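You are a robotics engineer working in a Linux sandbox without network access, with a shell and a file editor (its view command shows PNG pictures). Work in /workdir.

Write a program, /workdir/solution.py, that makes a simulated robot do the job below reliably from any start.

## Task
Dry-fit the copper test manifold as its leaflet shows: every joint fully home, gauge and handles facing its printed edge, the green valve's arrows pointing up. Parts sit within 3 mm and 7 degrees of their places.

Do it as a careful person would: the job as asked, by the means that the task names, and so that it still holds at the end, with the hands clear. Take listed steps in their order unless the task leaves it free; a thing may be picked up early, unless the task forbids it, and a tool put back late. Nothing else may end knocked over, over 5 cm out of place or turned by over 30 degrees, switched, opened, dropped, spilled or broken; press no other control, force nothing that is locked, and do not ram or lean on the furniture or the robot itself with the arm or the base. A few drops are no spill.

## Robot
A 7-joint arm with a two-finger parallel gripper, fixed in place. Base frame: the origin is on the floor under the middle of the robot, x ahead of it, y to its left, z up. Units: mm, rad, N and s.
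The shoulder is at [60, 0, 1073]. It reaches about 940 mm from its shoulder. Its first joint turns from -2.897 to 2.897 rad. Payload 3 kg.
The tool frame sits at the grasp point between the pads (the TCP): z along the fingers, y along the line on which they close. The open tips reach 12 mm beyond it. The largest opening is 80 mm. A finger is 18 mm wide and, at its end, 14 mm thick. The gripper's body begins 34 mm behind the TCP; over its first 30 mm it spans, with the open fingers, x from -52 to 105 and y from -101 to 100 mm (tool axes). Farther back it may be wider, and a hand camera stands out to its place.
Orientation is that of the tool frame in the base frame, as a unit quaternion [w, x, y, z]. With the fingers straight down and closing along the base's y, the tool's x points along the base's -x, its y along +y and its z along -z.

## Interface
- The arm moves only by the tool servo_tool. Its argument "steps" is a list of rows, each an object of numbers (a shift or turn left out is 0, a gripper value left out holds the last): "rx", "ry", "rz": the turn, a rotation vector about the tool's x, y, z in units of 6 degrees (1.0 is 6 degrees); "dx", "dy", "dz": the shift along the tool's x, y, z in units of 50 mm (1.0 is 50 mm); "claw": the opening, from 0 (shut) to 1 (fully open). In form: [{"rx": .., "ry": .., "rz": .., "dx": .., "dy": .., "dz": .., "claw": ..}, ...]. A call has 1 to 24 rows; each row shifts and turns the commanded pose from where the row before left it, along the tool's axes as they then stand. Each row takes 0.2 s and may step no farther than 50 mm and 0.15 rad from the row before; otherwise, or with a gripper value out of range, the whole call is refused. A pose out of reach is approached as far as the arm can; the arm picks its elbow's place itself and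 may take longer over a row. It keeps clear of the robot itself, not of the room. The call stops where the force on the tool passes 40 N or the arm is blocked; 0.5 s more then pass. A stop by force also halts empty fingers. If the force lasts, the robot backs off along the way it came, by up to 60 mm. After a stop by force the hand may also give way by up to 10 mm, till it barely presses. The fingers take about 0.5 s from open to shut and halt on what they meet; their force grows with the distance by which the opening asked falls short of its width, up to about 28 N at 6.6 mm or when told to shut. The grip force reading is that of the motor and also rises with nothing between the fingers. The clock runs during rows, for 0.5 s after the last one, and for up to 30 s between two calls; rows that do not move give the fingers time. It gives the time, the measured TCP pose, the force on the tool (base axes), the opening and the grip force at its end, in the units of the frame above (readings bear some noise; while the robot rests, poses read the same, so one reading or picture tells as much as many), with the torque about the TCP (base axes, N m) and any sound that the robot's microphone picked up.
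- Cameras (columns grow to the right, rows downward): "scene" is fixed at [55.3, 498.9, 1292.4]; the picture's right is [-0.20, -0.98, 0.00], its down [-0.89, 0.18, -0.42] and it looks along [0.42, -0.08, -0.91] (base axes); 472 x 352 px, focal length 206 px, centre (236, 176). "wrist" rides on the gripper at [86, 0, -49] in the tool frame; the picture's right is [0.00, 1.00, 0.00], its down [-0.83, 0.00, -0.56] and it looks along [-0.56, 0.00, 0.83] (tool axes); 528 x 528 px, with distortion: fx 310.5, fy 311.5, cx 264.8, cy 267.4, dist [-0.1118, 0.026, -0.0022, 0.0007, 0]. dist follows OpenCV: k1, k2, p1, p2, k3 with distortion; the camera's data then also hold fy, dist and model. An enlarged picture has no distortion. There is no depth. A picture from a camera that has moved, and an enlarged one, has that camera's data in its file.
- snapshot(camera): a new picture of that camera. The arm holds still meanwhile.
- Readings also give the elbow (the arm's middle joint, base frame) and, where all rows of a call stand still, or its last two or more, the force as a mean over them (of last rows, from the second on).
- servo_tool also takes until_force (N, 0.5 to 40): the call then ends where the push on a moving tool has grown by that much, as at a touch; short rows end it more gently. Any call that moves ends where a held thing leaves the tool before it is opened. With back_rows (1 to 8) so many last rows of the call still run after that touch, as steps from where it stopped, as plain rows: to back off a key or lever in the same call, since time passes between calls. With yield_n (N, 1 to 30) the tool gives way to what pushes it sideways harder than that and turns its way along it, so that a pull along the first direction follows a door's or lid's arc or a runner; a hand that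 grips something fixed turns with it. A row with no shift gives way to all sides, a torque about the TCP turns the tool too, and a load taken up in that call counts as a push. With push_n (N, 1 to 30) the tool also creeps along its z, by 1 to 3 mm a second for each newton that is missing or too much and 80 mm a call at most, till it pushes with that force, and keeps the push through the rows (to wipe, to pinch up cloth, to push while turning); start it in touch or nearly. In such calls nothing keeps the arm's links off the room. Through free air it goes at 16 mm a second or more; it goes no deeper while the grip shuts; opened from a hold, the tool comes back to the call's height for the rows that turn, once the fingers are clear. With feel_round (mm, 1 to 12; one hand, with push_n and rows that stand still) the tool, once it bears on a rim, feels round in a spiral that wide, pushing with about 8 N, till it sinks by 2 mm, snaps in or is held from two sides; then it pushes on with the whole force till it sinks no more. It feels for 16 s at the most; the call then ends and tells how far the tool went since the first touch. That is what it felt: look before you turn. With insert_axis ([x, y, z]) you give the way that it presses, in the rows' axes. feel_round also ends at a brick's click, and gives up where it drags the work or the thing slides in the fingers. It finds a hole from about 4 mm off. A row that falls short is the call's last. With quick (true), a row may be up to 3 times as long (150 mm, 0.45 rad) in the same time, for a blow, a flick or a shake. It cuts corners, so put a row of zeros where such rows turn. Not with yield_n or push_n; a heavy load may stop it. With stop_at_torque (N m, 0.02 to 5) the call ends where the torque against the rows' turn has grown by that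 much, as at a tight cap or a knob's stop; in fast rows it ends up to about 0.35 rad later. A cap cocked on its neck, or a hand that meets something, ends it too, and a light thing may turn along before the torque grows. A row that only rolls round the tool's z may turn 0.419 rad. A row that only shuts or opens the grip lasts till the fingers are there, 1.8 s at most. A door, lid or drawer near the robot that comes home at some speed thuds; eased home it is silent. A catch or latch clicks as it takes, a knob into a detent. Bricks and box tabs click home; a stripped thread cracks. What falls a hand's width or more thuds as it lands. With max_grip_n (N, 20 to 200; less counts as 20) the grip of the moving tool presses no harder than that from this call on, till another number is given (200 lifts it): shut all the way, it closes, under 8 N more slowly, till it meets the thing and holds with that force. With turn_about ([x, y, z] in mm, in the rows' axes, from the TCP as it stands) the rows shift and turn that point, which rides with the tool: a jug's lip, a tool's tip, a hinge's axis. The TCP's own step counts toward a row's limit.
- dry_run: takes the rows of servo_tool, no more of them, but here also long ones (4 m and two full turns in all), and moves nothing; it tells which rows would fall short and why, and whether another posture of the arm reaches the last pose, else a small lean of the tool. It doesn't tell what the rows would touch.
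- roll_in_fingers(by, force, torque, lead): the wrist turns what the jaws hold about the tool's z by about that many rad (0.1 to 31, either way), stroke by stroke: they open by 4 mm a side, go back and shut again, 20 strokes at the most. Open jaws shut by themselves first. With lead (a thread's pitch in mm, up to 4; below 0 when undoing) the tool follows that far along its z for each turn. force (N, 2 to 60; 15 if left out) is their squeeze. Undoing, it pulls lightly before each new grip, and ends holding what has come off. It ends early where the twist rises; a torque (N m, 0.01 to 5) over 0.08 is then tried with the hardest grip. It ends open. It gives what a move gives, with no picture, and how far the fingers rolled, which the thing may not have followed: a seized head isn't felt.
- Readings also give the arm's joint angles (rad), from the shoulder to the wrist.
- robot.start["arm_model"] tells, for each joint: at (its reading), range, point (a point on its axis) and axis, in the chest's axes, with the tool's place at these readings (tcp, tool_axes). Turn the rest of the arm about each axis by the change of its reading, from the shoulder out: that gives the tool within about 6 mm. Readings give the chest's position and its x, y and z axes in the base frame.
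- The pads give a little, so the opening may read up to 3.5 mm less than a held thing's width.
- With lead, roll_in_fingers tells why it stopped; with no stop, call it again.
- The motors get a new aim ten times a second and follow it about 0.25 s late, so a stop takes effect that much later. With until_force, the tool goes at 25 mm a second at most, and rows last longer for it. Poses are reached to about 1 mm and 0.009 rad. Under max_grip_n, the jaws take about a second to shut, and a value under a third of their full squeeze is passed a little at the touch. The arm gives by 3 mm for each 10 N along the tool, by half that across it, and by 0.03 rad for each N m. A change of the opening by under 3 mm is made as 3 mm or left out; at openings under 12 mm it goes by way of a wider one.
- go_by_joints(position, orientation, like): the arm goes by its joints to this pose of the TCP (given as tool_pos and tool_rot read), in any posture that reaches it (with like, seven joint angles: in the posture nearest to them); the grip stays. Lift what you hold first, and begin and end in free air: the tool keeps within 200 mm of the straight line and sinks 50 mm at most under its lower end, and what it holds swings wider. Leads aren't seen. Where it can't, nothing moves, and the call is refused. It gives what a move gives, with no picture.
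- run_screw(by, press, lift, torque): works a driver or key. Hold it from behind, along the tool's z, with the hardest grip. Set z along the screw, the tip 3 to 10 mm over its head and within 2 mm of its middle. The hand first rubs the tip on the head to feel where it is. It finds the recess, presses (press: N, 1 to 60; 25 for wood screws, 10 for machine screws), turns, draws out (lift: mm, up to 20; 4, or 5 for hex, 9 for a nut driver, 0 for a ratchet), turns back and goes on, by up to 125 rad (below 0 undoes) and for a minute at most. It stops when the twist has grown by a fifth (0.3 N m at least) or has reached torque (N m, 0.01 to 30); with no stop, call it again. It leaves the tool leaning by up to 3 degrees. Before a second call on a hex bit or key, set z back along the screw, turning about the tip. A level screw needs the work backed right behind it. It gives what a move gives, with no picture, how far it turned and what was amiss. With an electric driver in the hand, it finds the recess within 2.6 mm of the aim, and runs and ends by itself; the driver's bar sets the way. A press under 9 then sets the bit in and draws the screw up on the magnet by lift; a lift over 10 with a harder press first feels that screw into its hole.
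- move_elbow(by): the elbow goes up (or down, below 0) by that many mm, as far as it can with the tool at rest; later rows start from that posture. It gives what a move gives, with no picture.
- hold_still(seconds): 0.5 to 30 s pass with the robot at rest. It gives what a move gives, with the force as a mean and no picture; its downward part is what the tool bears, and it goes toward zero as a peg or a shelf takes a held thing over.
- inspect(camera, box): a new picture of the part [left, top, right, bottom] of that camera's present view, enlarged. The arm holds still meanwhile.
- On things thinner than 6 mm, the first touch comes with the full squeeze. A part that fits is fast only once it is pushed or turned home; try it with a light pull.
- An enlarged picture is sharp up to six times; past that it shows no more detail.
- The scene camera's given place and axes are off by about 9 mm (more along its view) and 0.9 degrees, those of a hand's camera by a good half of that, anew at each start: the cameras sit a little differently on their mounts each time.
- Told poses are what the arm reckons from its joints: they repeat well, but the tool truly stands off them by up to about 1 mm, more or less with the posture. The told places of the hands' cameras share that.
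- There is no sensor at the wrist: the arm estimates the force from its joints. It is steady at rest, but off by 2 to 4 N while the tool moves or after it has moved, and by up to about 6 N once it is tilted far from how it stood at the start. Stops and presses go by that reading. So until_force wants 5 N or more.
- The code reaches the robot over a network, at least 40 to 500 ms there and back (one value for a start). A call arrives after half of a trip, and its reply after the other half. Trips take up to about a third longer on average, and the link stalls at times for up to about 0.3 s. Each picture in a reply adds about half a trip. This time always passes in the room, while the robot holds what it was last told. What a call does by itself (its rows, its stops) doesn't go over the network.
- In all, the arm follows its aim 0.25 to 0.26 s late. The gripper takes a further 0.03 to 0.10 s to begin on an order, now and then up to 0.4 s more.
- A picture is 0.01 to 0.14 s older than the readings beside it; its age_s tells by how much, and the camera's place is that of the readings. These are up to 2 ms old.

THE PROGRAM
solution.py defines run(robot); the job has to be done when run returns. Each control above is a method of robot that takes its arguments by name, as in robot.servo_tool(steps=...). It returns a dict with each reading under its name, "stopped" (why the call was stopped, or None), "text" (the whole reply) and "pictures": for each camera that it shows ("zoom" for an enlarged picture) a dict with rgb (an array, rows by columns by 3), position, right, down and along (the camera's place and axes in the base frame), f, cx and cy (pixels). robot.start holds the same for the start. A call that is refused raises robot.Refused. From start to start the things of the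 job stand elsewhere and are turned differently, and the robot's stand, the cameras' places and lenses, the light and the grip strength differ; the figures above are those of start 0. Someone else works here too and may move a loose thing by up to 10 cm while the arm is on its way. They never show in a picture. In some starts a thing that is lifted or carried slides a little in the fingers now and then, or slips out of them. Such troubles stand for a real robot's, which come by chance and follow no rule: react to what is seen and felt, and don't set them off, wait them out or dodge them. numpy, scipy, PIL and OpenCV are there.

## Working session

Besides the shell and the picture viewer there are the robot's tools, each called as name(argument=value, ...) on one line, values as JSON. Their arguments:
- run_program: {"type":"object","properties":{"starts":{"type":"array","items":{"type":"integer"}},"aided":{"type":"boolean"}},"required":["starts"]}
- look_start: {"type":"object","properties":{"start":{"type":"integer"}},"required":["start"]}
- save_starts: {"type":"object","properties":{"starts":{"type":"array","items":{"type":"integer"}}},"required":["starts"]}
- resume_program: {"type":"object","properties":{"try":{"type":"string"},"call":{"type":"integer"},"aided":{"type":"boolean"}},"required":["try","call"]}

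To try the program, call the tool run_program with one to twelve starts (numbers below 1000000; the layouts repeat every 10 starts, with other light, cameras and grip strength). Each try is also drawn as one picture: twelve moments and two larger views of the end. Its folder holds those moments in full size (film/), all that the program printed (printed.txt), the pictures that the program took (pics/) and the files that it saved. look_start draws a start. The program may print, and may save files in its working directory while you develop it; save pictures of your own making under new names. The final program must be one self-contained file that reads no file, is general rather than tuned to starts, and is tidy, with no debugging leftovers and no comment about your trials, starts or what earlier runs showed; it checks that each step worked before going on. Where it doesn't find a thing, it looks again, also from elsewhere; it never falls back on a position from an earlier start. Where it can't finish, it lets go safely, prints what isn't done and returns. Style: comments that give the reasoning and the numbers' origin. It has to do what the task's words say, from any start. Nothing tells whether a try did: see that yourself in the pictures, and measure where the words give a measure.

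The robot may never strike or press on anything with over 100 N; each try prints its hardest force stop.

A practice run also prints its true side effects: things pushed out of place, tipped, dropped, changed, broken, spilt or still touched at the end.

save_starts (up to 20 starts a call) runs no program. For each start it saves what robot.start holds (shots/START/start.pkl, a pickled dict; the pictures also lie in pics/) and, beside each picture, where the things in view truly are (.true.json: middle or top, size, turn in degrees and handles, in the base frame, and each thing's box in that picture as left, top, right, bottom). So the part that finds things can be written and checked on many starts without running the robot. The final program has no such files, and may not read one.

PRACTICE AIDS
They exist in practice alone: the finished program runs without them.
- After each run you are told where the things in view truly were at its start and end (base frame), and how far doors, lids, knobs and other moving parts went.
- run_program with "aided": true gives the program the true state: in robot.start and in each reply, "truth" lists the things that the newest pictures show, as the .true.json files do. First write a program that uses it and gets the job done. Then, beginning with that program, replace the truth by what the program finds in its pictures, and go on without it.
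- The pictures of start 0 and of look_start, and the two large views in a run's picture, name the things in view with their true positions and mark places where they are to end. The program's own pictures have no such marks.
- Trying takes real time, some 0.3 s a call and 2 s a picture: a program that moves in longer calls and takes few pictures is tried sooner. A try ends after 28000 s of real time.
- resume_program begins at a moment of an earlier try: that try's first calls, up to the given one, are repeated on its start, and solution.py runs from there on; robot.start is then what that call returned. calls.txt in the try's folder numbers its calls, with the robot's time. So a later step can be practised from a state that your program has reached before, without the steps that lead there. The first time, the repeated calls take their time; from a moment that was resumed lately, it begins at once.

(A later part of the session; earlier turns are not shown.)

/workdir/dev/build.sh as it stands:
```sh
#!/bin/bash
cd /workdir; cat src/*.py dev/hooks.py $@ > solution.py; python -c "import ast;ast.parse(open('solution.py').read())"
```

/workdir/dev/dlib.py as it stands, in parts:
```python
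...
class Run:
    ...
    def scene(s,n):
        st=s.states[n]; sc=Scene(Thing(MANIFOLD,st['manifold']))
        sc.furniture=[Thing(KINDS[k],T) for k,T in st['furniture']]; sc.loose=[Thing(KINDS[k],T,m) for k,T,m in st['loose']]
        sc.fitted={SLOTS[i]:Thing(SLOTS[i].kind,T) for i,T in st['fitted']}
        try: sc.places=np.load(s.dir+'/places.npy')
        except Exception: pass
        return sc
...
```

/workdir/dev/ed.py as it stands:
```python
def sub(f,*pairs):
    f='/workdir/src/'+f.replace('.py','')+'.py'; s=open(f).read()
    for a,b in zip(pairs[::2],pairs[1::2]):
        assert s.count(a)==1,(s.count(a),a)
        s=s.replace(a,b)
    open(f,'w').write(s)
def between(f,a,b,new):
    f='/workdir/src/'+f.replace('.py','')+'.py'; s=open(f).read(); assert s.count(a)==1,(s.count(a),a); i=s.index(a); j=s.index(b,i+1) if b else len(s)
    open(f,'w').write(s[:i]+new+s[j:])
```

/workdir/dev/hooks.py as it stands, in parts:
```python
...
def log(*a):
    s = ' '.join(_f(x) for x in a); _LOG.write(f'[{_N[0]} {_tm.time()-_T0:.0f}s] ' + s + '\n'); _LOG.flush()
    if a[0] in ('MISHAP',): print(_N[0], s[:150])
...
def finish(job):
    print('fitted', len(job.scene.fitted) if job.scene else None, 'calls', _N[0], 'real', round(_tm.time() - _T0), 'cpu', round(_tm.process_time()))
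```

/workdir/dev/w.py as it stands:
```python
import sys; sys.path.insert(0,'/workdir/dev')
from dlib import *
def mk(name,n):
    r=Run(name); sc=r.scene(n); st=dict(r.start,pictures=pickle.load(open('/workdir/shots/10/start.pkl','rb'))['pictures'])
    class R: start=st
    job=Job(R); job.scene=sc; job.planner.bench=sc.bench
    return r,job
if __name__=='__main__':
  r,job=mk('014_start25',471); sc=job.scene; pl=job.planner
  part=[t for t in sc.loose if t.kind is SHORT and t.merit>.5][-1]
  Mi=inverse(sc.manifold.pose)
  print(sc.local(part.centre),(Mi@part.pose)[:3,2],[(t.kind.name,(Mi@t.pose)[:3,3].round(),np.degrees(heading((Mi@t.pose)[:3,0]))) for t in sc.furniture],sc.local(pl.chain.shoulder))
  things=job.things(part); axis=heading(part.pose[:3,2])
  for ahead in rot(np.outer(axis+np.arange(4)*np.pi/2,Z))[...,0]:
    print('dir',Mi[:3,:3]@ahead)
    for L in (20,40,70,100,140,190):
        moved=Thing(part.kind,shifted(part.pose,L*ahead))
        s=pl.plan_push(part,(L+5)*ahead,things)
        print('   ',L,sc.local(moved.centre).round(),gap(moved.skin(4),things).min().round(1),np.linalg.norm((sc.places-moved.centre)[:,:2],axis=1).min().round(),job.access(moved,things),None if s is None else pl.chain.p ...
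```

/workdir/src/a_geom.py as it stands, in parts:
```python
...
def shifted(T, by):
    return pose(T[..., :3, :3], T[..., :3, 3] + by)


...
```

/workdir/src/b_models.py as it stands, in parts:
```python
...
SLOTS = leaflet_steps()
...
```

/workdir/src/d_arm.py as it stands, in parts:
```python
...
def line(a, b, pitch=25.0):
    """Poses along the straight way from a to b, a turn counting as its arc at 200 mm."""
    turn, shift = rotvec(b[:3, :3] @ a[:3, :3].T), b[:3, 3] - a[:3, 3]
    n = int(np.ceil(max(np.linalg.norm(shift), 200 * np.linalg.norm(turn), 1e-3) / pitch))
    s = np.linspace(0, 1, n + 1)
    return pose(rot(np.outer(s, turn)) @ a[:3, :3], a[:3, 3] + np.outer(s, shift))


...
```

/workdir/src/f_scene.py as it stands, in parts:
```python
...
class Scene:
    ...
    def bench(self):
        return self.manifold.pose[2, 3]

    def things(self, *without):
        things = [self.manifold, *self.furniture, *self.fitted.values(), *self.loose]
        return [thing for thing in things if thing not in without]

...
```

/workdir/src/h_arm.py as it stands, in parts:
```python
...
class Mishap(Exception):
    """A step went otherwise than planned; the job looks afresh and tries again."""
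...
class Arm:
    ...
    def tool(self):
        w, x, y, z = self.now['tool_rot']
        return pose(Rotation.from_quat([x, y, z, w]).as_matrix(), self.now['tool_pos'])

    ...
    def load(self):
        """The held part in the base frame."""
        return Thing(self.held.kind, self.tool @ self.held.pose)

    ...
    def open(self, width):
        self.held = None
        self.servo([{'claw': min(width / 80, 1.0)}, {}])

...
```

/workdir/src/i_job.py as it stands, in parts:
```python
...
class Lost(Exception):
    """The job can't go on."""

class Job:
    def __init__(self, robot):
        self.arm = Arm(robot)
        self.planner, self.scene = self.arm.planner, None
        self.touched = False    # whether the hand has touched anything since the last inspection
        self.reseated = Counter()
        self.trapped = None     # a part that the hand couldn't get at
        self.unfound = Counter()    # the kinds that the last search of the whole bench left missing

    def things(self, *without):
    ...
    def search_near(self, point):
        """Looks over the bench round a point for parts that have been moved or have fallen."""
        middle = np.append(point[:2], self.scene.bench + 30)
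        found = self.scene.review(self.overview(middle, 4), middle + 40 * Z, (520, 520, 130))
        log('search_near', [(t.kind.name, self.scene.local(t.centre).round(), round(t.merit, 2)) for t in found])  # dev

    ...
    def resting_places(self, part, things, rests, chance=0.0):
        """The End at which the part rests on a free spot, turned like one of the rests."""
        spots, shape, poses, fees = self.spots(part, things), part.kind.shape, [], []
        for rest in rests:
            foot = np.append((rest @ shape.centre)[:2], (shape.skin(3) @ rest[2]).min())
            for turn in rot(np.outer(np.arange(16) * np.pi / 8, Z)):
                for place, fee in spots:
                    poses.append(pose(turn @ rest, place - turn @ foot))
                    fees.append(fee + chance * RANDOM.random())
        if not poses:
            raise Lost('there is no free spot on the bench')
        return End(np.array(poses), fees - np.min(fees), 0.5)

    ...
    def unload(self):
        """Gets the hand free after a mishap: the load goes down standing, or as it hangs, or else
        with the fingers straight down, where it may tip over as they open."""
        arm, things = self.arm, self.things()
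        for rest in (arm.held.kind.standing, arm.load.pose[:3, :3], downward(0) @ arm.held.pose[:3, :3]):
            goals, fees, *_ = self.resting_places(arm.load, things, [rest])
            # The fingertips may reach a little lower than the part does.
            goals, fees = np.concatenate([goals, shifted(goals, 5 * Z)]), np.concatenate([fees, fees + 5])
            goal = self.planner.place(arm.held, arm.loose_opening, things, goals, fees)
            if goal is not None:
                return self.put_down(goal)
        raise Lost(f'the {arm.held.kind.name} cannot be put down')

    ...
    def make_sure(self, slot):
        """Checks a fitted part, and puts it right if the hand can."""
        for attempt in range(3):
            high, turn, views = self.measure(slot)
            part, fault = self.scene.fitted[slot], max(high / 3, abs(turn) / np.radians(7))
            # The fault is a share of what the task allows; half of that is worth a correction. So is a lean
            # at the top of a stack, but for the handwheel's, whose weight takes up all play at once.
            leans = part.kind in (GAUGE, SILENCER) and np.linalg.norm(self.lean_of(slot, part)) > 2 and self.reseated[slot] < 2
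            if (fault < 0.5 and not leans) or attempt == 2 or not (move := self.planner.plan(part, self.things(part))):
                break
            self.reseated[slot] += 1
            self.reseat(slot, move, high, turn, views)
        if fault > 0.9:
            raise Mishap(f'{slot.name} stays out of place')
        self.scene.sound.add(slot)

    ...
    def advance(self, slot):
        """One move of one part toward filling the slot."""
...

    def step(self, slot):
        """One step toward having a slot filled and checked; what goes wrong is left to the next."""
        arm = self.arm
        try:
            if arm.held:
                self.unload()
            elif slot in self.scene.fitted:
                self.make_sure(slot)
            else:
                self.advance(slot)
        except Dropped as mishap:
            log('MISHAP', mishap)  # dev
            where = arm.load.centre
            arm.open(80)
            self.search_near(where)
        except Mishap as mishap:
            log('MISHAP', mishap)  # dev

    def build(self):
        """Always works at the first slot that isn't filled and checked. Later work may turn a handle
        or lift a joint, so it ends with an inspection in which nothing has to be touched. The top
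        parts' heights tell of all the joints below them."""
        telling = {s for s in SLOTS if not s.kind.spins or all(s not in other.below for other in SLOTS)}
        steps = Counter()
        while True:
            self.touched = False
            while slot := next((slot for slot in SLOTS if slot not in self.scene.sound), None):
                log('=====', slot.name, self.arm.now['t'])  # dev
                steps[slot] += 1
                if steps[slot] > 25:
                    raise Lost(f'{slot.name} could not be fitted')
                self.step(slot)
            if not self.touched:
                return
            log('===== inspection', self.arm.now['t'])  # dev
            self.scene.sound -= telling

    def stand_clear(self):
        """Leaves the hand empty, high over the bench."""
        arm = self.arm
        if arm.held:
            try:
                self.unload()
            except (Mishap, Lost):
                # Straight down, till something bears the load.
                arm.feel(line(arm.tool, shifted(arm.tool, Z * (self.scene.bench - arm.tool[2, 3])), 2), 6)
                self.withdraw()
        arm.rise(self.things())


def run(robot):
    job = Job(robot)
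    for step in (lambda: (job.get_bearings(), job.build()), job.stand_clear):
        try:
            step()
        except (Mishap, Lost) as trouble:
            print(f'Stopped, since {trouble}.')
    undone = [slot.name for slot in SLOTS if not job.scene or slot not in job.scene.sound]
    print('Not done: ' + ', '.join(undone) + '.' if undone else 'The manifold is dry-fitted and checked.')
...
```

View /workdir/view/a.png

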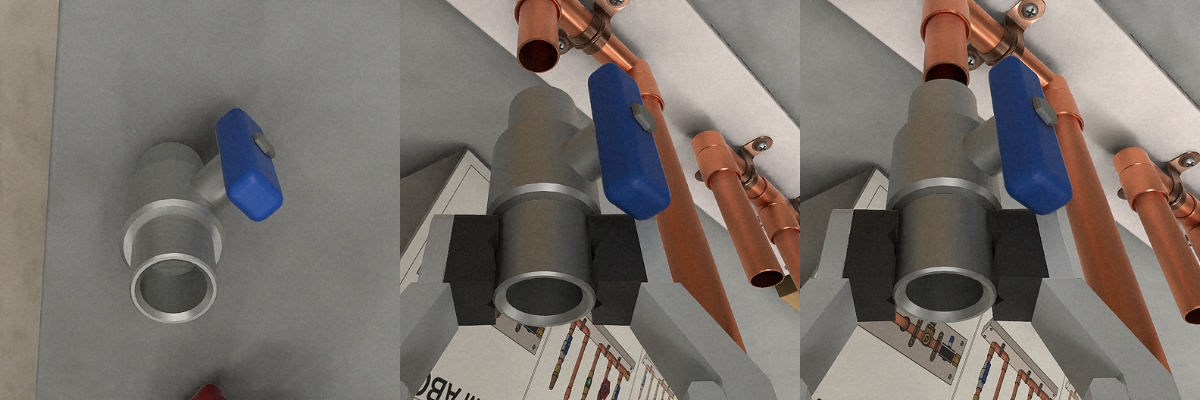

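```bash
cd /workdir/dev; cat > e1.py <<'EOF'
from ed import *
between('i_job', "    def step(self, slot):", "    def stand_clear(self):", '''    def step(self, slot):
        """One step toward having a slot filled and checked."""
        arm = self.arm
        try:
            if arm.held:
                self.unload()
            elif slot in self.scene.fitted:
                self.make_sure(slot)
            else:
                self.advance(slot)
        except Dropped:
            where = arm.load.centre
            arm.open(80)
            self.search_near(where)
            raise

    def build(self):
        """Always works at the first slot that isn't filled and checked. Later work may turn a handle
        or lift a joint, so it ends with an inspection in which nothing has to be touched. The top
        parts' heights tell of all the joints below them."""
        if not any(attempt(self.get_bearings) for _ in range(3)):
            raise Lost('the bench could not be surveyed')
        telling = {s for s in SLOTS if not s.kind.spins or all(s not in other.below for other in SLOTS)}
        steps = Counter()
        while True:
            self.touched = False
            while slot := next((slot for slot in SLOTS if slot not in self.scene.sound), None):
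                log('=====', slot.name, self.arm.now['t'])  # dev
                steps[slot] += 1
                if steps[slot] > 25:
                    raise Lost(f'{slot.name} could not be fitted')
                attempt(self.step, slot)
            if not self.touched:
                return
            log('===== inspection', self.arm.now['t'])  # dev
            self.scene.sound -= telling

''')
between('i_job', "    def stand_clear(self):", None, '''    def stand_clear(self):
        """Leaves the hand empty, high over the bench."""
        arm = self.arm
        if arm.held and not attempt(self.unload):
            # Straight down, till something bears the load.
            attempt(arm.feel, line(arm.tool, shifted(arm.tool, Z * (self.scene.bench - arm.tool[2, 3])), 2), 6)
            attempt(self.withdraw)
        attempt(arm.rise, self.things())


def run(robot):
    job = Job(robot)
    try:
        job.build()
    except Lost as trouble:
        print(f'Stopped, since {trouble}.')
    job.stand_clear()
    undone = [slot.name for slot in SLOTS if not job.scene or slot not in job.scene.sound]
    print('Not done: ' + ', '.join(undone) + '.' if undone else 'The manifold is dry-fitted and checked.')
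    finish(job)  # dev
''')
sub('i_job', '''class Job:
''', '''def attempt(action, *arguments):
    """Does something and tells whether it went as planned. Numerical errors count as mishaps too:
    they come of pictures that show too little, and the next ones will differ."""
    try:
        action(*arguments)
    except (Mishap, ValueError, cv2.error) as mishap:
        log('MISHAP', mishap, '' if isinstance(mishap, Mishap) else __import__('traceback').format_exc())  # dev
        print(f'Set back: {mishap}.')
        return False
    return True


class Job:
''',
"raise Lost('there is no free spot on the bench')", "raise Mishap('there is no free spot on the bench')",
"raise Lost(f'the {arm.held.kind.name} cannot be put down')", "raise Mishap(f'the {arm.held.kind.name} cannot be put down')",
"        for attempt in range(3):\n", "        for tries_left in (2, 1, 0):\n",
"or attempt == 2 or", "or not tries_left or")
EOF
python e1.py; sed -i "/if a\[0\] in ('MISHAP',)/d" hooks.py; grep -n "attempt" ../src/*.py | cut -c1-110; cat w5.py | head -50
```

```text
../src/i_job.py:14:def attempt(action, *arguments):
../src/i_job.py:656:        if not any(attempt(self.get_bearings) for _ in range(3)):
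../src/i_job.py:667:                attempt(self.step, slot)
../src/i_job.py:676:        if arm.held and not attempt(self.unload):
../src/i_job.py:678:            attempt(arm.feel, line(arm.tool, shifted(arm.tool, Z * (self.scene.bench - arm
../src/i_job.py:679:            attempt(self.withdraw)
../src/i_job.py:680:        attempt(arm.rise, self.things())
from cover import *
import w
def mock(name,n):
    r=Run(name); sc=r.scene(n); st=dict(r.start,pictures=pickle.load(open('/workdir/shots/10/start.pkl','rb'))['pictures'])
    rb=Mock(st); job=MJ(rb); job.rb=rb; arm=job.arm; arm.picture=lambda *a:None
    job.scene=sc; job.planner.bench=sc.bench; arm.ceiling=sc.bench+340; arm.now=rb.reply(); arm.shift(Z*60); job.story=[]
    sc.sound=set(sc.fitted); return job
if __name__=='__main__':
    job=mock(sys.argv[1],int(sys.argv[2])); sc=job.scene
    for k in range(40):
        s=next((s for s in SLOTS if s not in sc.fitted),None)
        if not s: break
        t=time.time()
        try:
            if job.arm.held: job.unload()
            else: job.advance(s)
        except (Mishap,Lost) as e: job.story.append('!'+str(e))
        print(s.name,job.story[-1],round(time.time()-t),flush=True)
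```

```bash
cd /workdir && bash dev/build.sh && wc -l src/*.py solution.py && cat dev/mkfinal.py && cat dev/hooks.py && python -c "import ast;ast.parse(open('solution.py').read())"
```

```text
   278 src/a_geom.py
   222 src/b_models.py
   245 src/c_view.py
   151 src/d_arm.py
   207 src/e_search.py
   330 src/f_scene.py
   332 src/g_plan.py
   173 src/h_arm.py
   692 src/i_job.py
  2687 solution.py
  5317 total
# builds the final solution.py: the sources without the lines that end in "# dev"
import glob,re
s=''.join(open(f).read() for f in sorted(glob.glob('/workdir/src/*.py')))
s='\n'.join(l for l in s.split('\n') if not l.rstrip().endswith('# dev'))
assert '# dev' not in s
compile(s,'solution.py','exec'); open('/workdir/solution.py','w').write(s); print(len(s.split('\n')),'lines')


# ---- development hooks
import pickle as _pk, time as _tm, sys as _sy
cv2.setNumThreads(1)
np.set_printoptions(suppress=True, precision=2, linewidth=200)
_LOG = open('log.txt', 'w'); _T0 = _tm.time(); _EV = []; _JOB = []; _TR = [None]; _N = [0]
def _f(x):
    if isinstance(x, (float, np.floating)): return f'{x:.2f}'
    if isinstance(x, (list, tuple)): return '(' + ' '.join(_f(y) for y in x) + ')'
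    return str(x)
def log(*a):
    s = ' '.join(_f(x) for x in a); _LOG.write(f'[{_N[0]} {_tm.time()-_T0:.0f}s] ' + s + '\n'); _LOG.flush()
_NAMES = {'short copper riser':'short riser','medium copper riser':'medium riser','long copper riser':'long riser','blue ball cock':'ball cock','air silencer':'silencer','manifold gauge':'gauge'}
def tr(thing):
    T = _TR[0]
    if not T: return ''
    T = T['things'] if isinstance(T, dict) else T
    c = [t for t in T if _NAMES.get(t['name'], t['name']) == thing.kind.name]
    if not c: return 'T:none'
    t = min(c, key=lambda t: np.linalg.norm(thing.centre - t['centre']))
    d = np.array(t['centre']) - thing.centre
    return 'T:%s yaw %s tilt %d/%d' % (d.round(1), '-' if thing.kind.spins else round(float(np.degrees(wrap(np.radians(t['yaw']) - heading(thing.pose[:3, 0])))), 1), t['tilt'], round(np.degrees(angle_between(thing.pose[:3, 2], Z))))
def trace(arm, args):
    r = arm.now
    if r['stopped'] and 'until_force' not in args and 'push_n' not in args or 'heard' in r['text'] or 'short' in r['text']:
        log('  reply', r['stopped'], r['text'].split(']]')[-1][-200:].strip())
def _state(job):
    sc, arm = job.scene, job.arm
    d = dict(error=arm.camera.error, cast=arm.camera.cast, in_tool=arm.camera.in_tool, opening=arm.opening, tool=arm.tool, q=arm.now['joint angles'],
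             held=arm.held and (arm.held.kind.name, arm.held.pose.copy()), refused=list(arm.planner.refused))
    if sc: d.update(manifold=sc.manifold.pose, furniture=[(t.kind.name, t.pose) for t in sc.furniture], loose=[(t.kind.name, t.pose, t.merit) for t in sc.loose],
                    fitted=[(SLOTS.index(s), t.pose) for s, t in sc.fitted.items()])
    return d
class _Spy:
    def __init__(s, robot): s._r = robot; s.start = robot.start; s.Refused = robot.Refused
    def __getattr__(s, name):
        f = getattr(s._r, name)
        def g(**k):
            _N[0] += 1
            if _JOB:
                with open('states.pkl', 'ab') as h: _pk.dump((_N[0], name, k if name != 'servo_tool' else {a: b for a, b in k.items() if a != 'steps'}, _state(_JOB[0])), h)
            r = f(**k)
            if 'truth' in r and name in ('inspect', 'snapshot'):
                _TR[0] = r['truth']
                with open('truth.pkl', 'ab') as h: _pk.dump((_N[0], r['truth']), h)
            return r
        return g
_init = Job.__init__
def _new(self, robot): _init(self, _Spy(robot)); _JOB.append(self); _pk.dump({k: v for k, v in robot.start.items() if k != 'pictures'}, open('start.pkl', 'wb'))
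Job.__init__ = _new
def report(job):
    sc = job.scene; np.save('places.npy', sc.places)
    log('furniture', [(t.kind.name, sc.local(t.pose[:3, 3])[:2].round(), round(t.merit, 2)) for t in sc.furniture], len(sc.places))
    for t in sc.loose: log('  ', t.kind.name, sc.local(t.centre).round(), round(np.degrees(angle_between(t.pose[:3, 2], Z))), t.merit)
def finish(job):
    print('fitted', len(job.scene.fitted) if job.scene else None, 'calls', _N[0], 'real', round(_tm.time() - _T0), 'cpu', round(_tm.process_time()))
```

```bash
cd /workdir && cat src/i_job.py
```

```text
# ----------------------------------------------------------------------------- the job

HOVER = 13.0        # a part waits so far over its joint; the camera then still sees the rim below it
ASIDE = 130.0       # a part put down keeps so far from the sockets, out of the hand's way there
CLEARLY = 0.55      # with so many of its edges met, it's known how a part sits in the hand


class Lost(Exception):
    """The job can't go on."""


def attempt(action, *arguments):
    """Does something and tells whether it went as planned. Numerical errors count as mishaps too:
    they come of pictures that show too little, and the next ones will differ."""
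    try:
        action(*arguments)
    except (Mishap, ValueError, cv2.error) as mishap:
        log('MISHAP', mishap, '' if isinstance(mishap, Mishap) else __import__('traceback').format_exc())  # dev
        print(f'Set back: {mishap}.')
        return False
    return True


class Job:
    def __init__(self, robot):
        self.arm = Arm(robot)
        self.planner, self.scene = self.arm.planner, None
        self.touched = False    # whether the hand has touched anything since the last inspection
        self.reseated = Counter()
        self.trapped = None     # a part that the hand couldn't get at
        self.unfound = Counter()    # the kinds that the last search of the whole bench left missing

    def things(self, *without):
        return self.scene.things(*without) if self.scene else []

    # ---- looking

    def tour(self, target, number, distances, pitches, radius=None, subject=None, lowest=0.0):
        """Pictures of a target from so many directions, as different as the arm can make them
        and, if there is a subject, with as little as possible in front of it."""
        arm, things = self.arm, self.things()
        poses, looks, costs = self.planner.viewpoints(arm.camera, target, distances, pitches, things, lowest)
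        costs += 0.3 * RANDOM.random(len(costs))    # so that looking again isn't looking the same way
        if subject is not None:
            probes = apply(subject.pose, subject.kind.probes[:16])
            near = [t for t in self.things(subject) if t.distance(target) < 200]
            for i, eye in enumerate(apply(poses, arm.camera.in_tool[None, :3, 3])[:, 0]):
                hidden = [t.kind.shape.hides(apply(inverse(t.pose), eye), apply(inverse(t.pose), probes), 3) for t in near]
                costs[i] += 2.5 * np.any(hidden, 0).mean()
        views = []
        while len(views) < number and np.isfinite(costs).any():
            swing = np.abs(arm.chain.roll(poses) - arm.chain.roll(arm.tool))
            best = np.argmin(costs + 0.12 * swing)
            try:
                arm.go(poses[best], things)
            except Mishap as mishap:
                log('view', mishap)  # dev
                costs[best] = np.inf
                continue
            views.append(arm.picture(None if radius is None else target, radius))
            costs += 3 * ramp(angle_between(looks, looks[best]), 1.1, 0)
        if subject is not None and not views:
            raise Mishap(f'the camera cannot get a look at the {subject.kind.name}')
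        return views

    def overview(self, target, number):
        """Whole pictures from above everything on the bench."""
        return self.tour(target, number, (400, 460), (55, 68, 82), lowest=self.scene.bench + 295)

    def get_bearings(self):
        """Finds the manifold, calibrates the camera on it and surveys the bench."""
        arm, shoulder = self.arm, self.arm.chain.shoulder
        arm.shift(Z * max(arm.ceiling - 30 - arm.tool[2, 3], 1))
        pads = []
        for opening, box in ((24, [165, 320, 365, 520]), (80, [90, 178, 440, 528])):
            arm.open(opening)
            pads.append(arm.camera.take(arm.robot.inspect(camera='wrist', box=box)['pictures']['zoom'], arm.opening))
        views, manifold = [], None
        for azimuths in ((60, 22, -16), (-55, 3, 41, 100), (-95, 140)):
            for azimuth in np.radians(azimuths):
                place = shoulder + rot(Z * azimuth) @ (430, 0, 10)
                arm.go(pose(downward(azimuth, -0.15), place), [])
                views.append(arm.picture())
            arm.camera.cast = arm.camera.cast + bench_tint(views)
            manifold = find_manifold(views)
            if manifold:
                break
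        else:
            raise Lost('the manifold was not found')
        scene = self.scene = Scene(manifold)
        self.planner.bench = scene.bench
        for _ in range(3):
            for x in (400, 190, -30, -240, -440):
                views += self.overview(apply(manifold.pose, (x, -30, 30)), 3)
            arm.camera.cast = arm.camera.cast + bench_tint(views)
            scene.manifold = calibrate(arm.camera, manifold, views, pads)
            if scene.manifold.merit > 0.5:
                break
            arm.camera.error = np.eye(4)
            manifold = scene.manifold = find_manifold(views) or manifold
        else:
            raise Lost('the pictures of the manifold do not agree')
        self.planner.bench, arm.ceiling = scene.bench, scene.bench + 340
        scene.find_furniture(views)
        scene.review(views, apply(scene.manifold.pose, (-40, -40, 55)), (1100, 560, 100))
        scene.map_bench(views)
        report(self)  # dev

    def search_near(self, point):
        """Looks over the bench round a point for parts that have been moved or have fallen."""
        middle = np.append(point[:2], self.scene.bench + 30)
        found = self.scene.review(self.overview(middle, 4), middle + 40 * Z, (520, 520, 130))
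        log('search_near', [(t.kind.name, self.scene.local(t.centre).round(), round(t.merit, 2)) for t in found])  # dev

    def search_all(self):
        """Looks over the bench again, bit by bit and from closer by, till no part is missing."""
        scene = self.scene
        scene.loose = scene.needed()
        for x, y in [(x, 20) for x in (-100, 130, -330, 350, -530)] + [(x, -170) for x in (-420, -140, 140, 400)] + [(560, 0)]:
            middle = apply(scene.manifold.pose, (x, y, 35))
            views = self.tour(middle, 4, (300, 380), (45, 65, 85))
            scene.review(views, middle + 70 * Z, (360, 420, 200))
            log('search_all', x, y, [(t.kind.name, self.scene.local(t.centre).round(), round(t.merit, 2)) for t in scene.loose])  # dev
            if not scene.missing():
                break
        self.unfound = scene.missing()

    def examine(self, part):
        """Looks closely at a part and its neighbours. Gives the part as it's found afresh, and
        the views; it may also turn out to be gone, or to be another kind. What stands behind it
        can fool two views, so it takes four to tell that."""
        scene, middle, found = self.scene, part.centre, [part]

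        def nearest(things):
            return min(things, key=lambda thing: np.linalg.norm(thing.centre - middle))

        for number in (2, 4):
            views = self.tour(middle, number, (240, 320), (38, 52, 70), 70 + part.kind.shape.reach, nearest(found))
            scene.loose = [thing for thing in scene.loose if thing not in found]
            found = scene.review(views, middle, (150, 150, 70 + 2 * part.kind.shape.reach))
            log('examine', part.kind.name, scene.local(middle).round(), [(t.kind.name, scene.local(t.centre).round(), round(t.merit, 2), t.note, tr(t)) for t in found])  # dev
            same = [thing for thing in found if thing.kind is part.kind and scene.credible(thing)]
            if same or not found:
                break
        if not same:
            self.search_near(middle)
            raise Mishap(f'the {part.kind.name} is not where it was seen')
        part = nearest(same)
        if part.kind is CHECK and arrow_vote(part, views, self.things(part)) < 0:
            part.pose = part.pose @ CHECK.flip(X)
        return part, views

    # ---- choosing

    def slot_pose(self, slot):
        return self.scene.manifold.pose @ slot.pose

    def spots(self, part, things):
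        """A few free places on the bench, near the part and out of the way, with a fee for each."""
        scene = self.scene
        places = scene.places[(scene.off_row(scene.places) > ASIDE) & (scene.local(scene.places)[:, 1] < 100)]
        free = np.minimum(gap(places + 18 * Z, things, 100), 100)
        radius = np.linalg.norm((places - self.arm.chain.shoulder)[:, :2], axis=1)
        fees = (100 - free) / 40 + np.linalg.norm(places - part.centre, axis=1) / 500 + np.abs(radius - 560) / 400
        # The hand has to lean to raise a lying part, and needs room for that.
        fees += 3 * ramp(gap(places, [t for t in scene.loose if t.lies and t in things], 220), 220, 120)
        fees[free < part.kind.shape.reach + 8] = np.inf
        chosen = []
        while len(chosen) < 5 and np.isfinite(fees).any():
            chosen.append((places[fees.argmin()], fees.min()))
            fees[np.linalg.norm(places - chosen[-1][0], axis=1) < 90] = np.inf
        return chosen

    def resting_places(self, part, things, rests, chance=0.0):
        """The End at which the part rests on a free spot, turned like one of the rests."""
        spots, shape, poses, fees = self.spots(part, things), part.kind.shape, [], []
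        for rest in rests:
            foot = np.append((rest @ shape.centre)[:2], (shape.skin(3) @ rest[2]).min())
            for turn in rot(np.outer(np.arange(16) * np.pi / 8, Z)):
                for place, fee in spots:
                    poses.append(pose(turn @ rest, place - turn @ foot))
                    fees.append(fee + chance * RANDOM.random())
        if not poses:
            raise Mishap('there is no free spot on the bench')
        return End(np.array(poses), fees - np.min(fees), 0.5)

    def plan_move(self, part, slot=None):
        """The next Move for a part, or None, and whether it goes into the slot. It does if the part
        is of that kind and one grip serves both ends at ease; else the part is put where it can be
        gripped better, standing if it can be. Each such stop on the bench costs 2."""
        kind, things, plan, options = part.kind, self.things(part), self.planner.plan, [(np.inf, None, False)]
        hold = self.planner.take(part, things)
        if hold is None:
            return None, False

        def least():
            return min(option[0] for option in options)

        here = End(alike(part), 0.0, 0.5, hold.skew)
        ends = [(self.resting_places(part, things, [kind.standing]), 2)]
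        if slot and kind is slot.kind and not hold.skew:
            ends.insert(0, (End(self.slot_pose(slot) @ equivalents(kind, flips=kind is BEND), 0.0, 1.0), 0))
        for end, toll in ends:
            if least() > 4 and (move := plan(part, things, end, here)):
                options.append((move.cost + toll, move, toll == 0))
        # Else it's first laid where it can be raised from; that place is found from the far end.
        for rests in [kind.lying] + ([] if kind.spins else [[part.pose[:3, :3]]]):
            for end, toll in ends[::-1]:
                if least() > 6.5 and (later := plan(part, things, end, self.resting_places(part, things, rests))):
                    if move := plan(part, things, End(later.source @ equivalents(kind), 0.0, 0.5), here):
                        options.append((move.cost + 1 + (later.cost + toll) / 2 + 3, move, False))
        # As a last resort, any other place and face may do better than this one.
        for rests in (kind.lying, alike(part)[:1, :3, :3]):
            if least() == np.inf and (move := plan(part, things, self.resting_places(part, things, rests, 2), here, 14)):
                options.append((move.cost, move, False))
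        return min(options, key=lambda option: option[0])[1:]

    def access(self, part, things):
        """What it costs to take hold of a part; 5 stands for all that's worse."""
        move = self.planner.plan(part, things, limit=5)
        return move.cost if move else 5

    def choose(self, kind):
        """Of the loose parts of a kind, one that is easy to take and near the sockets."""
        def rank(part):
            return min(self.scene.off_row(part.centre) / 70, 3)

        parts = sorted((part for part in self.scene.needed() if part.kind is kind), key=rank)
        best, least = parts[0], np.inf
        for part in parts if len(parts) > 1 else []:
            if rank(part) < least and (cost := rank(part) + self.access(part, self.things(part))) < least:
                best, least = part, cost
        return best

    def in_the_way(self, chosen):
        """A part that lies where a slot is, or that the hand would no longer get at with ease once
        the slots before its own are filled."""
        empty = [slot for slot in SLOTS if slot not in self.scene.fitted]
        for part in self.scene.needed():
            own = max((i for i, slot in enumerate(empty) if slot.kind is part.kind), default=len(empty))
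            ghosts = [Thing(slot.kind, self.slot_pose(slot)) for slot in empty[:own]]
            away = gap(part.skin(6), ghosts, 220).min()
            # For a part far out, the arm stretches low over the bench.
            far = np.linalg.norm((part.centre - self.arm.chain.shoulder)[:2]) > 760
            if part is chosen or (away > (220 if part.lies else 120) and not far):
                continue
            later = self.access(part, self.things(part, chosen) + ghosts)
            if away < 4 or (later > 1.8 and later > self.access(part, self.things(part)) + 1):
                return part
            if later == 5 and part.lies and self.access(part, self.things(*self.scene.loose) + ghosts) == 5:
                return part

    def blocker(self, part, works):
        """The next part to take away so that something `works` among the things that are left, or
        None. All other parts are thought away, and put back one by one as long as it still works:
        first the fitted ones, from the bottom up."""
        fitted = self.scene.fitted
        below = {fitted[slot]: [fitted.get(other) for other in slot.below] for slot in SLOTS if slot in fitted}
        gone = [*below, *(t for t in self.scene.needed() if t is not part)]
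        if works(self.things(part, *gone)) is None:
            return None
        for thing in list(gone):
            rest = [t for t in gone if t is not thing]
            if not set(below.get(thing, ())) & set(gone) and works(self.things(part, *rest)) is not None:
                gone = rest
        tops = [t for t in gone[::-1] if not any(t in lower for lower in below.values())]
        return next((t for t in tops if self.planner.take(t, self.things(t))), None)

    def pushes(self, part):
        """Ways for the fingertips to push a lying part along its axis, a little off that, or across
        it, the best first: to where it can be gripped, or at least to a freer and nearer place."""
        fixed, remoteness, options = [self.scene.manifold, *self.scene.furniture], self.scene.remoteness, []
< truncated lines 275-392 >
...ning), self.things())[0] < -1.5:
            # It has slid in the fingers, so it goes down as it hangs.
            tool = shifted(arm.tool, Z * (self.scene.bench - arm.load.skin(3)[:, 2].min()))
        arm.settle(shifted(tool, Z * (10 if arm.held.merit > CLEARLY else 30)))
        arm.land(shifted(tool, -Z * 12), 5, 1.5, early=14.5)
        log('put', (arm.tool - tool)[:3, 3])  # dev
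        self.scene.loose.append(arm.load)
        self.withdraw()

    def unload(self):
        """Gets the hand free after a mishap: the load goes down standing, or as it hangs, or else
        with the fingers straight down, where it may tip over as they open."""
        arm, things = self.arm, self.things()
        for rest in (arm.held.kind.standing, arm.load.pose[:3, :3], downward(0) @ arm.held.pose[:3, :3]):
            goals, fees, *_ = self.resting_places(arm.load, things, [rest])
            # The fingertips may reach a little lower than the part does.
            goals, fees = np.concatenate([goals, shifted(goals, 5 * Z)]), np.concatenate([fees, fees + 5])
            goal = self.planner.place(arm.held, arm.loose_opening, things, goals, fees)
            if goal is not None:
                return self.put_down(goal)
        raise Mishap(f'the {arm.held.kind.name} cannot be put down')

    def joint_pose(self, slot, goal, view):
        """The goal moved onto the joint as the view shows it; a stack may lean a little."""
        if not slot.below:
            plate = polish(self.scene.manifold, [view], [self.arm.load], [1, 1, 1e-3, 1e-5, 1e-5, 1e-5], (1.5, 0.7),
                           close_to=goal[:3, 3])
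            return shifted(goal, (plate.pose - self.scene.manifold.pose)[:3, 3])
        mouths = []
        for below in slot.below:
            part = self.scene.fitted[below]
            seen = polish(part, [view], self.things(part) + [self.arm.load], [1.5, 1.5, 1e-3, 0.005, 0.005, 0.02], (2, 1, 0.5))
            mouths.append(apply(seen.pose, Z * (part.kind.height - JOINT / 2)))
            log('joint', (seen.centre - part.centre)[:2], seen.merit, self.scene.local(mouths[-1])[:2])  # dev
        turn = np.eye(3)
        if len(mouths) == 2:
            turn = rot(Z * wrap(heading(mouths[1] - mouths[0]) - heading(self.scene.manifold.pose[:3, 0])))
        return pose(turn @ goal[:3, :3], np.append(np.mean(mouths, 0)[:2], goal[2, 3]))

    def line_up(self, slot, nominal):
        """Holds the load just over its joint, by sight. Gives the pose in which it's home."""
        arm = self.arm
        for _ in range(5):
            view = self.check_load(apply(nominal, [(x, 0, 0) for x in slot.joints]))
            if arm.held.merit < CLEARLY:
                raise Mishap(f'the {slot.kind.name} cannot be made out in the fingers')
            goal = self.joint_pose(slot, nominal, view)
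            tool = goal @ inverse(arm.held.pose)
            if self.planner.slack(tool[None], hand_points(arm.loose_opening), self.things())[0] < -2.5:
                raise Mishap(f'the {slot.kind.name} has slid too far in the fingers')
            if angle_between(arm.load.pose[:3, 2], goal[:3, 2]) > 0.2:
                self.carry(nominal, LIFT)       # so wide a turn of the hand needs a planned way
                continue
            hover = shifted(tool, Z * (JOINT + HOVER))
            off = np.abs(hover - arm.tool)[:3].dot([30, 30, 30, 1]).max()
            arm.settle(hover)
            if off < 5:
                return goal
        raise Mishap(f'the {slot.kind.name} keeps moving in the fingers')

    def push_home(self, goal):
        """Lowers the load into its joint by touch. Gives how far it stays above the goal."""
        arm = self.arm

        def proud():
            return arm.load.pose[2, 3] - goal[2, 3]

        arm.feel(line(arm.tool, shifted(arm.tool, -Z * (proud() + 3)), 2), 7)
        log('touch', proud(), arm.now['force'])  # dev
        if proud() > JOINT - 6:
            arm.servo([{}, {}], push_n=12, feel_round=5, insert_axis=(-Z @ arm.tool[:3, :3]).tolist())
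            log('round', proud(), (arm.load.pose - goal)[:2, 3], arm.now['stopped'])  # dev
        if 0.8 < proud() < JOINT - 4:
            arm.feel(line(arm.tool, shifted(arm.tool, -Z * (proud() + 7)), 1), 16)
            log('push', proud(), arm.now['force'], (arm.load.pose - goal)[:2, 3])  # dev
        return proud()

    def lean_of(self, slot, part):
        """How far a fitted part's axis, at half its height, lies beside its place."""
        middle = Z * part.kind.height / 2
        return (apply(part.pose, middle) - apply(self.slot_pose(slot), middle)) * (X + Y)

    def set_upright(self, slot):
        """Each joint has a degree of play, and a stack may stay as it's left. So the load is let go
        right over its socket, or rather a little behind: the handles pull toward the printed edge."""
        if slot.below:
            self.arm.shift(np.clip(0.7 * self.scene.manifold.pose[:3, 1] - self.lean_of(slot, self.arm.load), -4, 4))

    def insert(self, slot, nominal):
        """Carries the load over its joint, lines it up and pushes it home."""
        arm = self.arm
        self.carry(nominal, LIFT)
        for _ in range(3):
            goal = self.line_up(slot, nominal)
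            arm.shift(-Z * (HOVER - 4))
            # Half way in, it's safe to let go; whether it's fully home is then seen from the side.
            # If it sinks past its place and meets nothing, it has missed the joint.
            if -2.3 < self.push_home(goal) < JOINT / 2:
                self.set_upright(slot)
                self.scene.fitted[slot] = Thing(slot.kind, goal)
                return self.withdraw()
            arm.shift(Z * max(goal[2, 3] + JOINT + HOVER - arm.load.pose[2, 3], 1))
        self.scene.sound -= set(slot.below)
        raise Mishap(f'{slot.name} would not go home')

    # ---- checking

    def measure(self, slot, least=0.4):
        """Looks at a fitted part from the side, where its height shows; at least this share of its
        edges and colours must be there. Gives how far it stands above its place, how far it's
        turned, and the views."""
        scene, part = self.scene, self.scene.fitted[slot]
        views = self.tour(part.centre, 2, (230, 320), (25, 40), part.kind.shape.reach + 25, part)
        seen = on_joint(part, views, self.things(part))
        _, right = scene.shows(seen, views, instead_of=part)
        fault = inverse(self.slot_pose(slot)) @ seen.pose
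        turn = 0.0 if part.kind.spins or part.kind is BEND else heading(fault[:3, 0])
        log('verify', slot.name, fault[:3, 3], np.degrees(fault[:2, 2]), np.degrees(turn), seen.merit, right, tr(seen), tr(Thing(seen.kind, self.slot_pose(slot))))  # dev
        if min(seen.merit, right) < least:
            scene.forget(part)
            self.search_near(part.centre)
            raise Mishap(f'{slot.name} is not in its joint')
        scene.fitted[slot] = seen
        if part.kind is CHECK and arrow_vote(seen, views, self.things(seen)) < 0:
            scene.forget(seen)
            scene.loose.append(seen)
            raise Mishap("the check valve's arrows point down")
        return fault[2, 3], turn, views

    def reseat(self, slot, move, high, turn, views):
        """Takes hold of a fitted part where it is, turns it back, pushes it down and sets it upright."""
        arm, part = self.arm, move.part
        self.grasp(move, views)
        try:
            axis = pose(p=part.centre * Z + part.pose[:3, 3] * (X + Y))
            turns = pose(rot(np.outer(np.linspace(0, -turn, int(abs(turn) / 0.03) + 2), Z)))
            path = axis @ turns @ inverse(axis) @ arm.tool
            free = np.logical_and.accumulate(self.planner.slack(path, hand_points(arm.loose_opening), self.things()) > -1)
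            if free.sum() > 1:
                arm.feel(path[free], 12)
            arm.feel(line(arm.tool, shifted(arm.tool, -Z * (high + 7)), 1), 20 if high > 1 else 7)
            self.set_upright(slot)
        finally:
            self.scene.fitted[slot] = arm.load
            self.withdraw()

    def make_sure(self, slot):
        """Checks a fitted part, and puts it right if the hand can."""
        for tries_left in (2, 1, 0):
            high, turn, views = self.measure(slot)
            part, fault = self.scene.fitted[slot], max(high / 3, abs(turn) / np.radians(7))
            # The fault is a share of what the task allows; half of that is worth a correction. So is a lean
            # at the top of a stack, but for the handwheel's, whose weight takes up all play at once.
            leans = part.kind in (GAUGE, SILENCER) and np.linalg.norm(self.lean_of(slot, part)) > 2 and self.reseated[slot] < 2
            if (fault < 0.5 and not leans) or not tries_left or not (move := self.planner.plan(part, self.things(part))):
                break
            self.reseated[slot] += 1
            self.reseat(slot, move, high, turn, views)
        if fault > 0.9:
            raise Mishap(f'{slot.name} stays out of place')
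        self.scene.sound.add(slot)

    # ---- the steps

    def handle(self, move, views, slot=None):
        """Picks a part up and puts it into a slot, or else on the bench."""
        log('move', bool(slot), move.cost, move.width, move.skew, inverse(move.grip)[:3, 3].round(), 'lean', [round(np.degrees(angle_between((T @ move.grip)[:3, 2], -Z))) for T in (move.source, move.goal)])  # dev
        source = self.scene.slot_of(move.part)
        self.grasp(move, views)
        if source:
            self.draw_off(source)
        self.arm.shift(Z * LIFT)
        if slot:
            self.insert(slot, move.goal)
        else:
            self.put_down(move.goal)

    def set_aside(self, part):
        """Takes a part out of the way, also one that is already fitted."""
        scene = self.scene
        slot = scene.slot_of(part)
        log('aside', part.kind.name, slot and slot.name)  # dev
        if slot:
            *_, views = self.measure(slot)
            part = scene.fitted[slot]
            scene.sound -= set(slot.below)
        else:
            part, views = self.examine(part)
        move, _ = self.plan_move(part)
        if move is None:
            raise Mishap(f'the hand cannot get at the {part.kind.name}')
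        self.handle(move, views)

    def free(self, part):
        """One step toward getting at a part: another is taken away, or else it's pushed."""
        other = self.blocker(part, lambda things: self.planner.take(part, things, 6))
        for way in [] if other else self.pushes(part)[:6]:
            if (start := self.planner.plan_push(part, way, self.things(part))) is not None:
                return self.nudge(part, start, way)
            if other := self.blocker(part, lambda things: self.planner.plan_push(part, way, things)):
                break
        if other is None:
            self.planner.refused.clear()    # what failed before gets another chance
            raise Mishap(f'the hand cannot get at the {part.kind.name}')
        self.set_aside(other)

    def take_stock(self, slot):
        """Seeks missing parts at once, since the stacks may later hem them in. One that slipped over
        its joint may have dropped into it, so the slot itself is looked at first."""
        scene = self.scene

        def none_at_hand():
            return scene.missing()[slot.kind] == scene.wanted(slot.kind)

        self.unfound &= scene.missing()
        if slot.kind in scene.missing() - self.unfound or none_at_hand():
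            scene.fitted[slot] = Thing(slot.kind, self.slot_pose(slot))
            try:
                return self.measure(slot, 0.6)
            except Mishap:
                scene.fitted.pop(slot, None)
        if scene.missing() - self.unfound or none_at_hand():
            self.search_all()
        if none_at_hand():
            raise Lost(f'no {slot.kind.name} can be found')

    def advance(self, slot):
        """One move of one part toward filling the slot."""
        self.take_stock(slot)
        if slot in self.scene.fitted:
            return
        # A part that is being freed comes first, or else what was taken off for it would be put back.
        part = self.trapped
        if part not in self.scene.loose:
            part = self.choose(slot.kind)
            part = self.in_the_way(part) or part
        part, views = self.examine(part)
        move, direct = self.plan_move(part, slot)
        self.trapped = None if move else part
        if move:
            self.handle(move, views, slot if direct else None)
        else:
            self.free(part)

    def step(self, slot):
        """One step toward having a slot filled and checked."""
        arm = self.arm
        try:
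            if arm.held:
                self.unload()
            elif slot in self.scene.fitted:
                self.make_sure(slot)
            else:
                self.advance(slot)
        except Dropped:
            where = arm.load.centre
            arm.open(80)
            self.search_near(where)
            raise

    def build(self):
        """Always works at the first slot that isn't filled and checked. Later work may turn a handle
        or lift a joint, so it ends with an inspection in which nothing has to be touched. The top
        parts' heights tell of all the joints below them."""
        if not any(attempt(self.get_bearings) for _ in range(3)):
            raise Lost('the bench could not be surveyed')
        telling = {s for s in SLOTS if not s.kind.spins or all(s not in other.below for other in SLOTS)}
        steps = Counter()
        while True:
            self.touched = False
            while slot := next((slot for slot in SLOTS if slot not in self.scene.sound), None):
                log('=====', slot.name, self.arm.now['t'])  # dev
                steps[slot] += 1
                if steps[slot] > 25:
                    raise Lost(f'{slot.name} could not be fitted')
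                attempt(self.step, slot)
            if not self.touched:
                return
            log('===== inspection', self.arm.now['t'])  # dev
            self.scene.sound -= telling

    def stand_clear(self):
        """Leaves the hand empty, high over the bench."""
        arm = self.arm
        if arm.held and not attempt(self.unload):
            # Straight down, till something bears the load.
            attempt(arm.feel, line(arm.tool, shifted(arm.tool, Z * (self.scene.bench - arm.tool[2, 3])), 2), 6)
            attempt(self.withdraw)
        attempt(arm.rise, self.things())


def run(robot):
    job = Job(robot)
    try:
        job.build()
    except Lost as trouble:
        print(f'Stopped, since {trouble}.')
    job.stand_clear()
    undone = [slot.name for slot in SLOTS if not job.scene or slot not in job.scene.sound]
    print('Not done: ' + ', '.join(undone) + '.' if undone else 'The manifold is dry-fitted and checked.')
    finish(job)  # dev
```

run_program(starts=[94], aided=false)

```text
start 94: the program ran to its end; ended at 1904 s after 910 calls; force stops 0; side effects: none; picture: runs/032_start94/film.png
truly, at the start (base frame, mm): short copper riser middle [302.0, 476.0, 755.0], turned -6.0 degrees; blue ball cock middle [558.0, 29.0, 760.0], turned -57.0 degrees; manifold gauge middle [509.0, 100.0, 788.0], turned 86.0 degrees; wheel valve middle [670.0, 144.0, 748.0], turned -107.0 degrees; check valve middle [339.0, 335.0, 759.0], turned 99.0 degrees; return bend middle [194.0, 494.0, 763.0], turned 107.0 degrees; long copper riser middle [157.0, 785.0, 821.0], turned -38.0 degrees; short copper riser middle [288.0, 547.0, 774.0], turned 147.0 degrees; blue ball cock middle [391.0, 189.0, 760.0], turned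 37.0 degrees; air silencer middle [583.0, 456.0, 755.0], turned 118.0 degrees; fittings board middle [568.0, 222.0, 747.0], turned -41.0 degrees; manifold leaflet middle [451.0, 744.0, 863.0], turned -50.0 degrees
truly, at the end (base frame, mm): short copper riser middle [275.0, 587.0, 797.0], turned -51.0 degrees; blue ball cock middle [480.0, 369.0, 834.0], turned -50.0 degrees; short copper riser middle [274.0, 586.0, 871.0], turned 138.0 degrees; manifold gauge middle [355.0, 185.0, 741.0], turned 12.0 degrees; wheel valve middle [311.0, 516.0, 856.0], turned -45.0 degrees; hose tail middle [326.0, 532.0, 892.0], turned -106.0 degrees; check valve middle [382.0, 481.0, 858.0], turned -122.0 degrees; return bend middle [206.0, 446.0, 763.0], turned 67.0 degrees; long copper riser middle [435.0, 428.0, 845.0], turned -49.0 degrees; blue ball cock middle [268.0, 580.0, 834.0], turned -48.0 degrees; air silencer middle [486.0, 374.0, 903.0], turned 152.0 degrees; fittings board middle [568.0, 222.0, 747.0], turned -41.0 degrees; spring clamp middle [826.0, 120.0, 742.0], turned 25.0 degrees
Set back: the gauge over socket 1 would not go home.
Set back: the gauge is not where it was seen.
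Set back: the gauge is not where it was seen.
Set back: the gauge is not where it was seen.
Set back: the gauge is not where it was seen.
Set back: the gauge is not where it was seen.
Set back: the gauge is not where it was seen.
Stopped, since no gauge can be found.
Not done: the gauge over socket 1, the return bend over socket 3 and 4.
fitted 14 calls 910 real 1081 cpu 237
```

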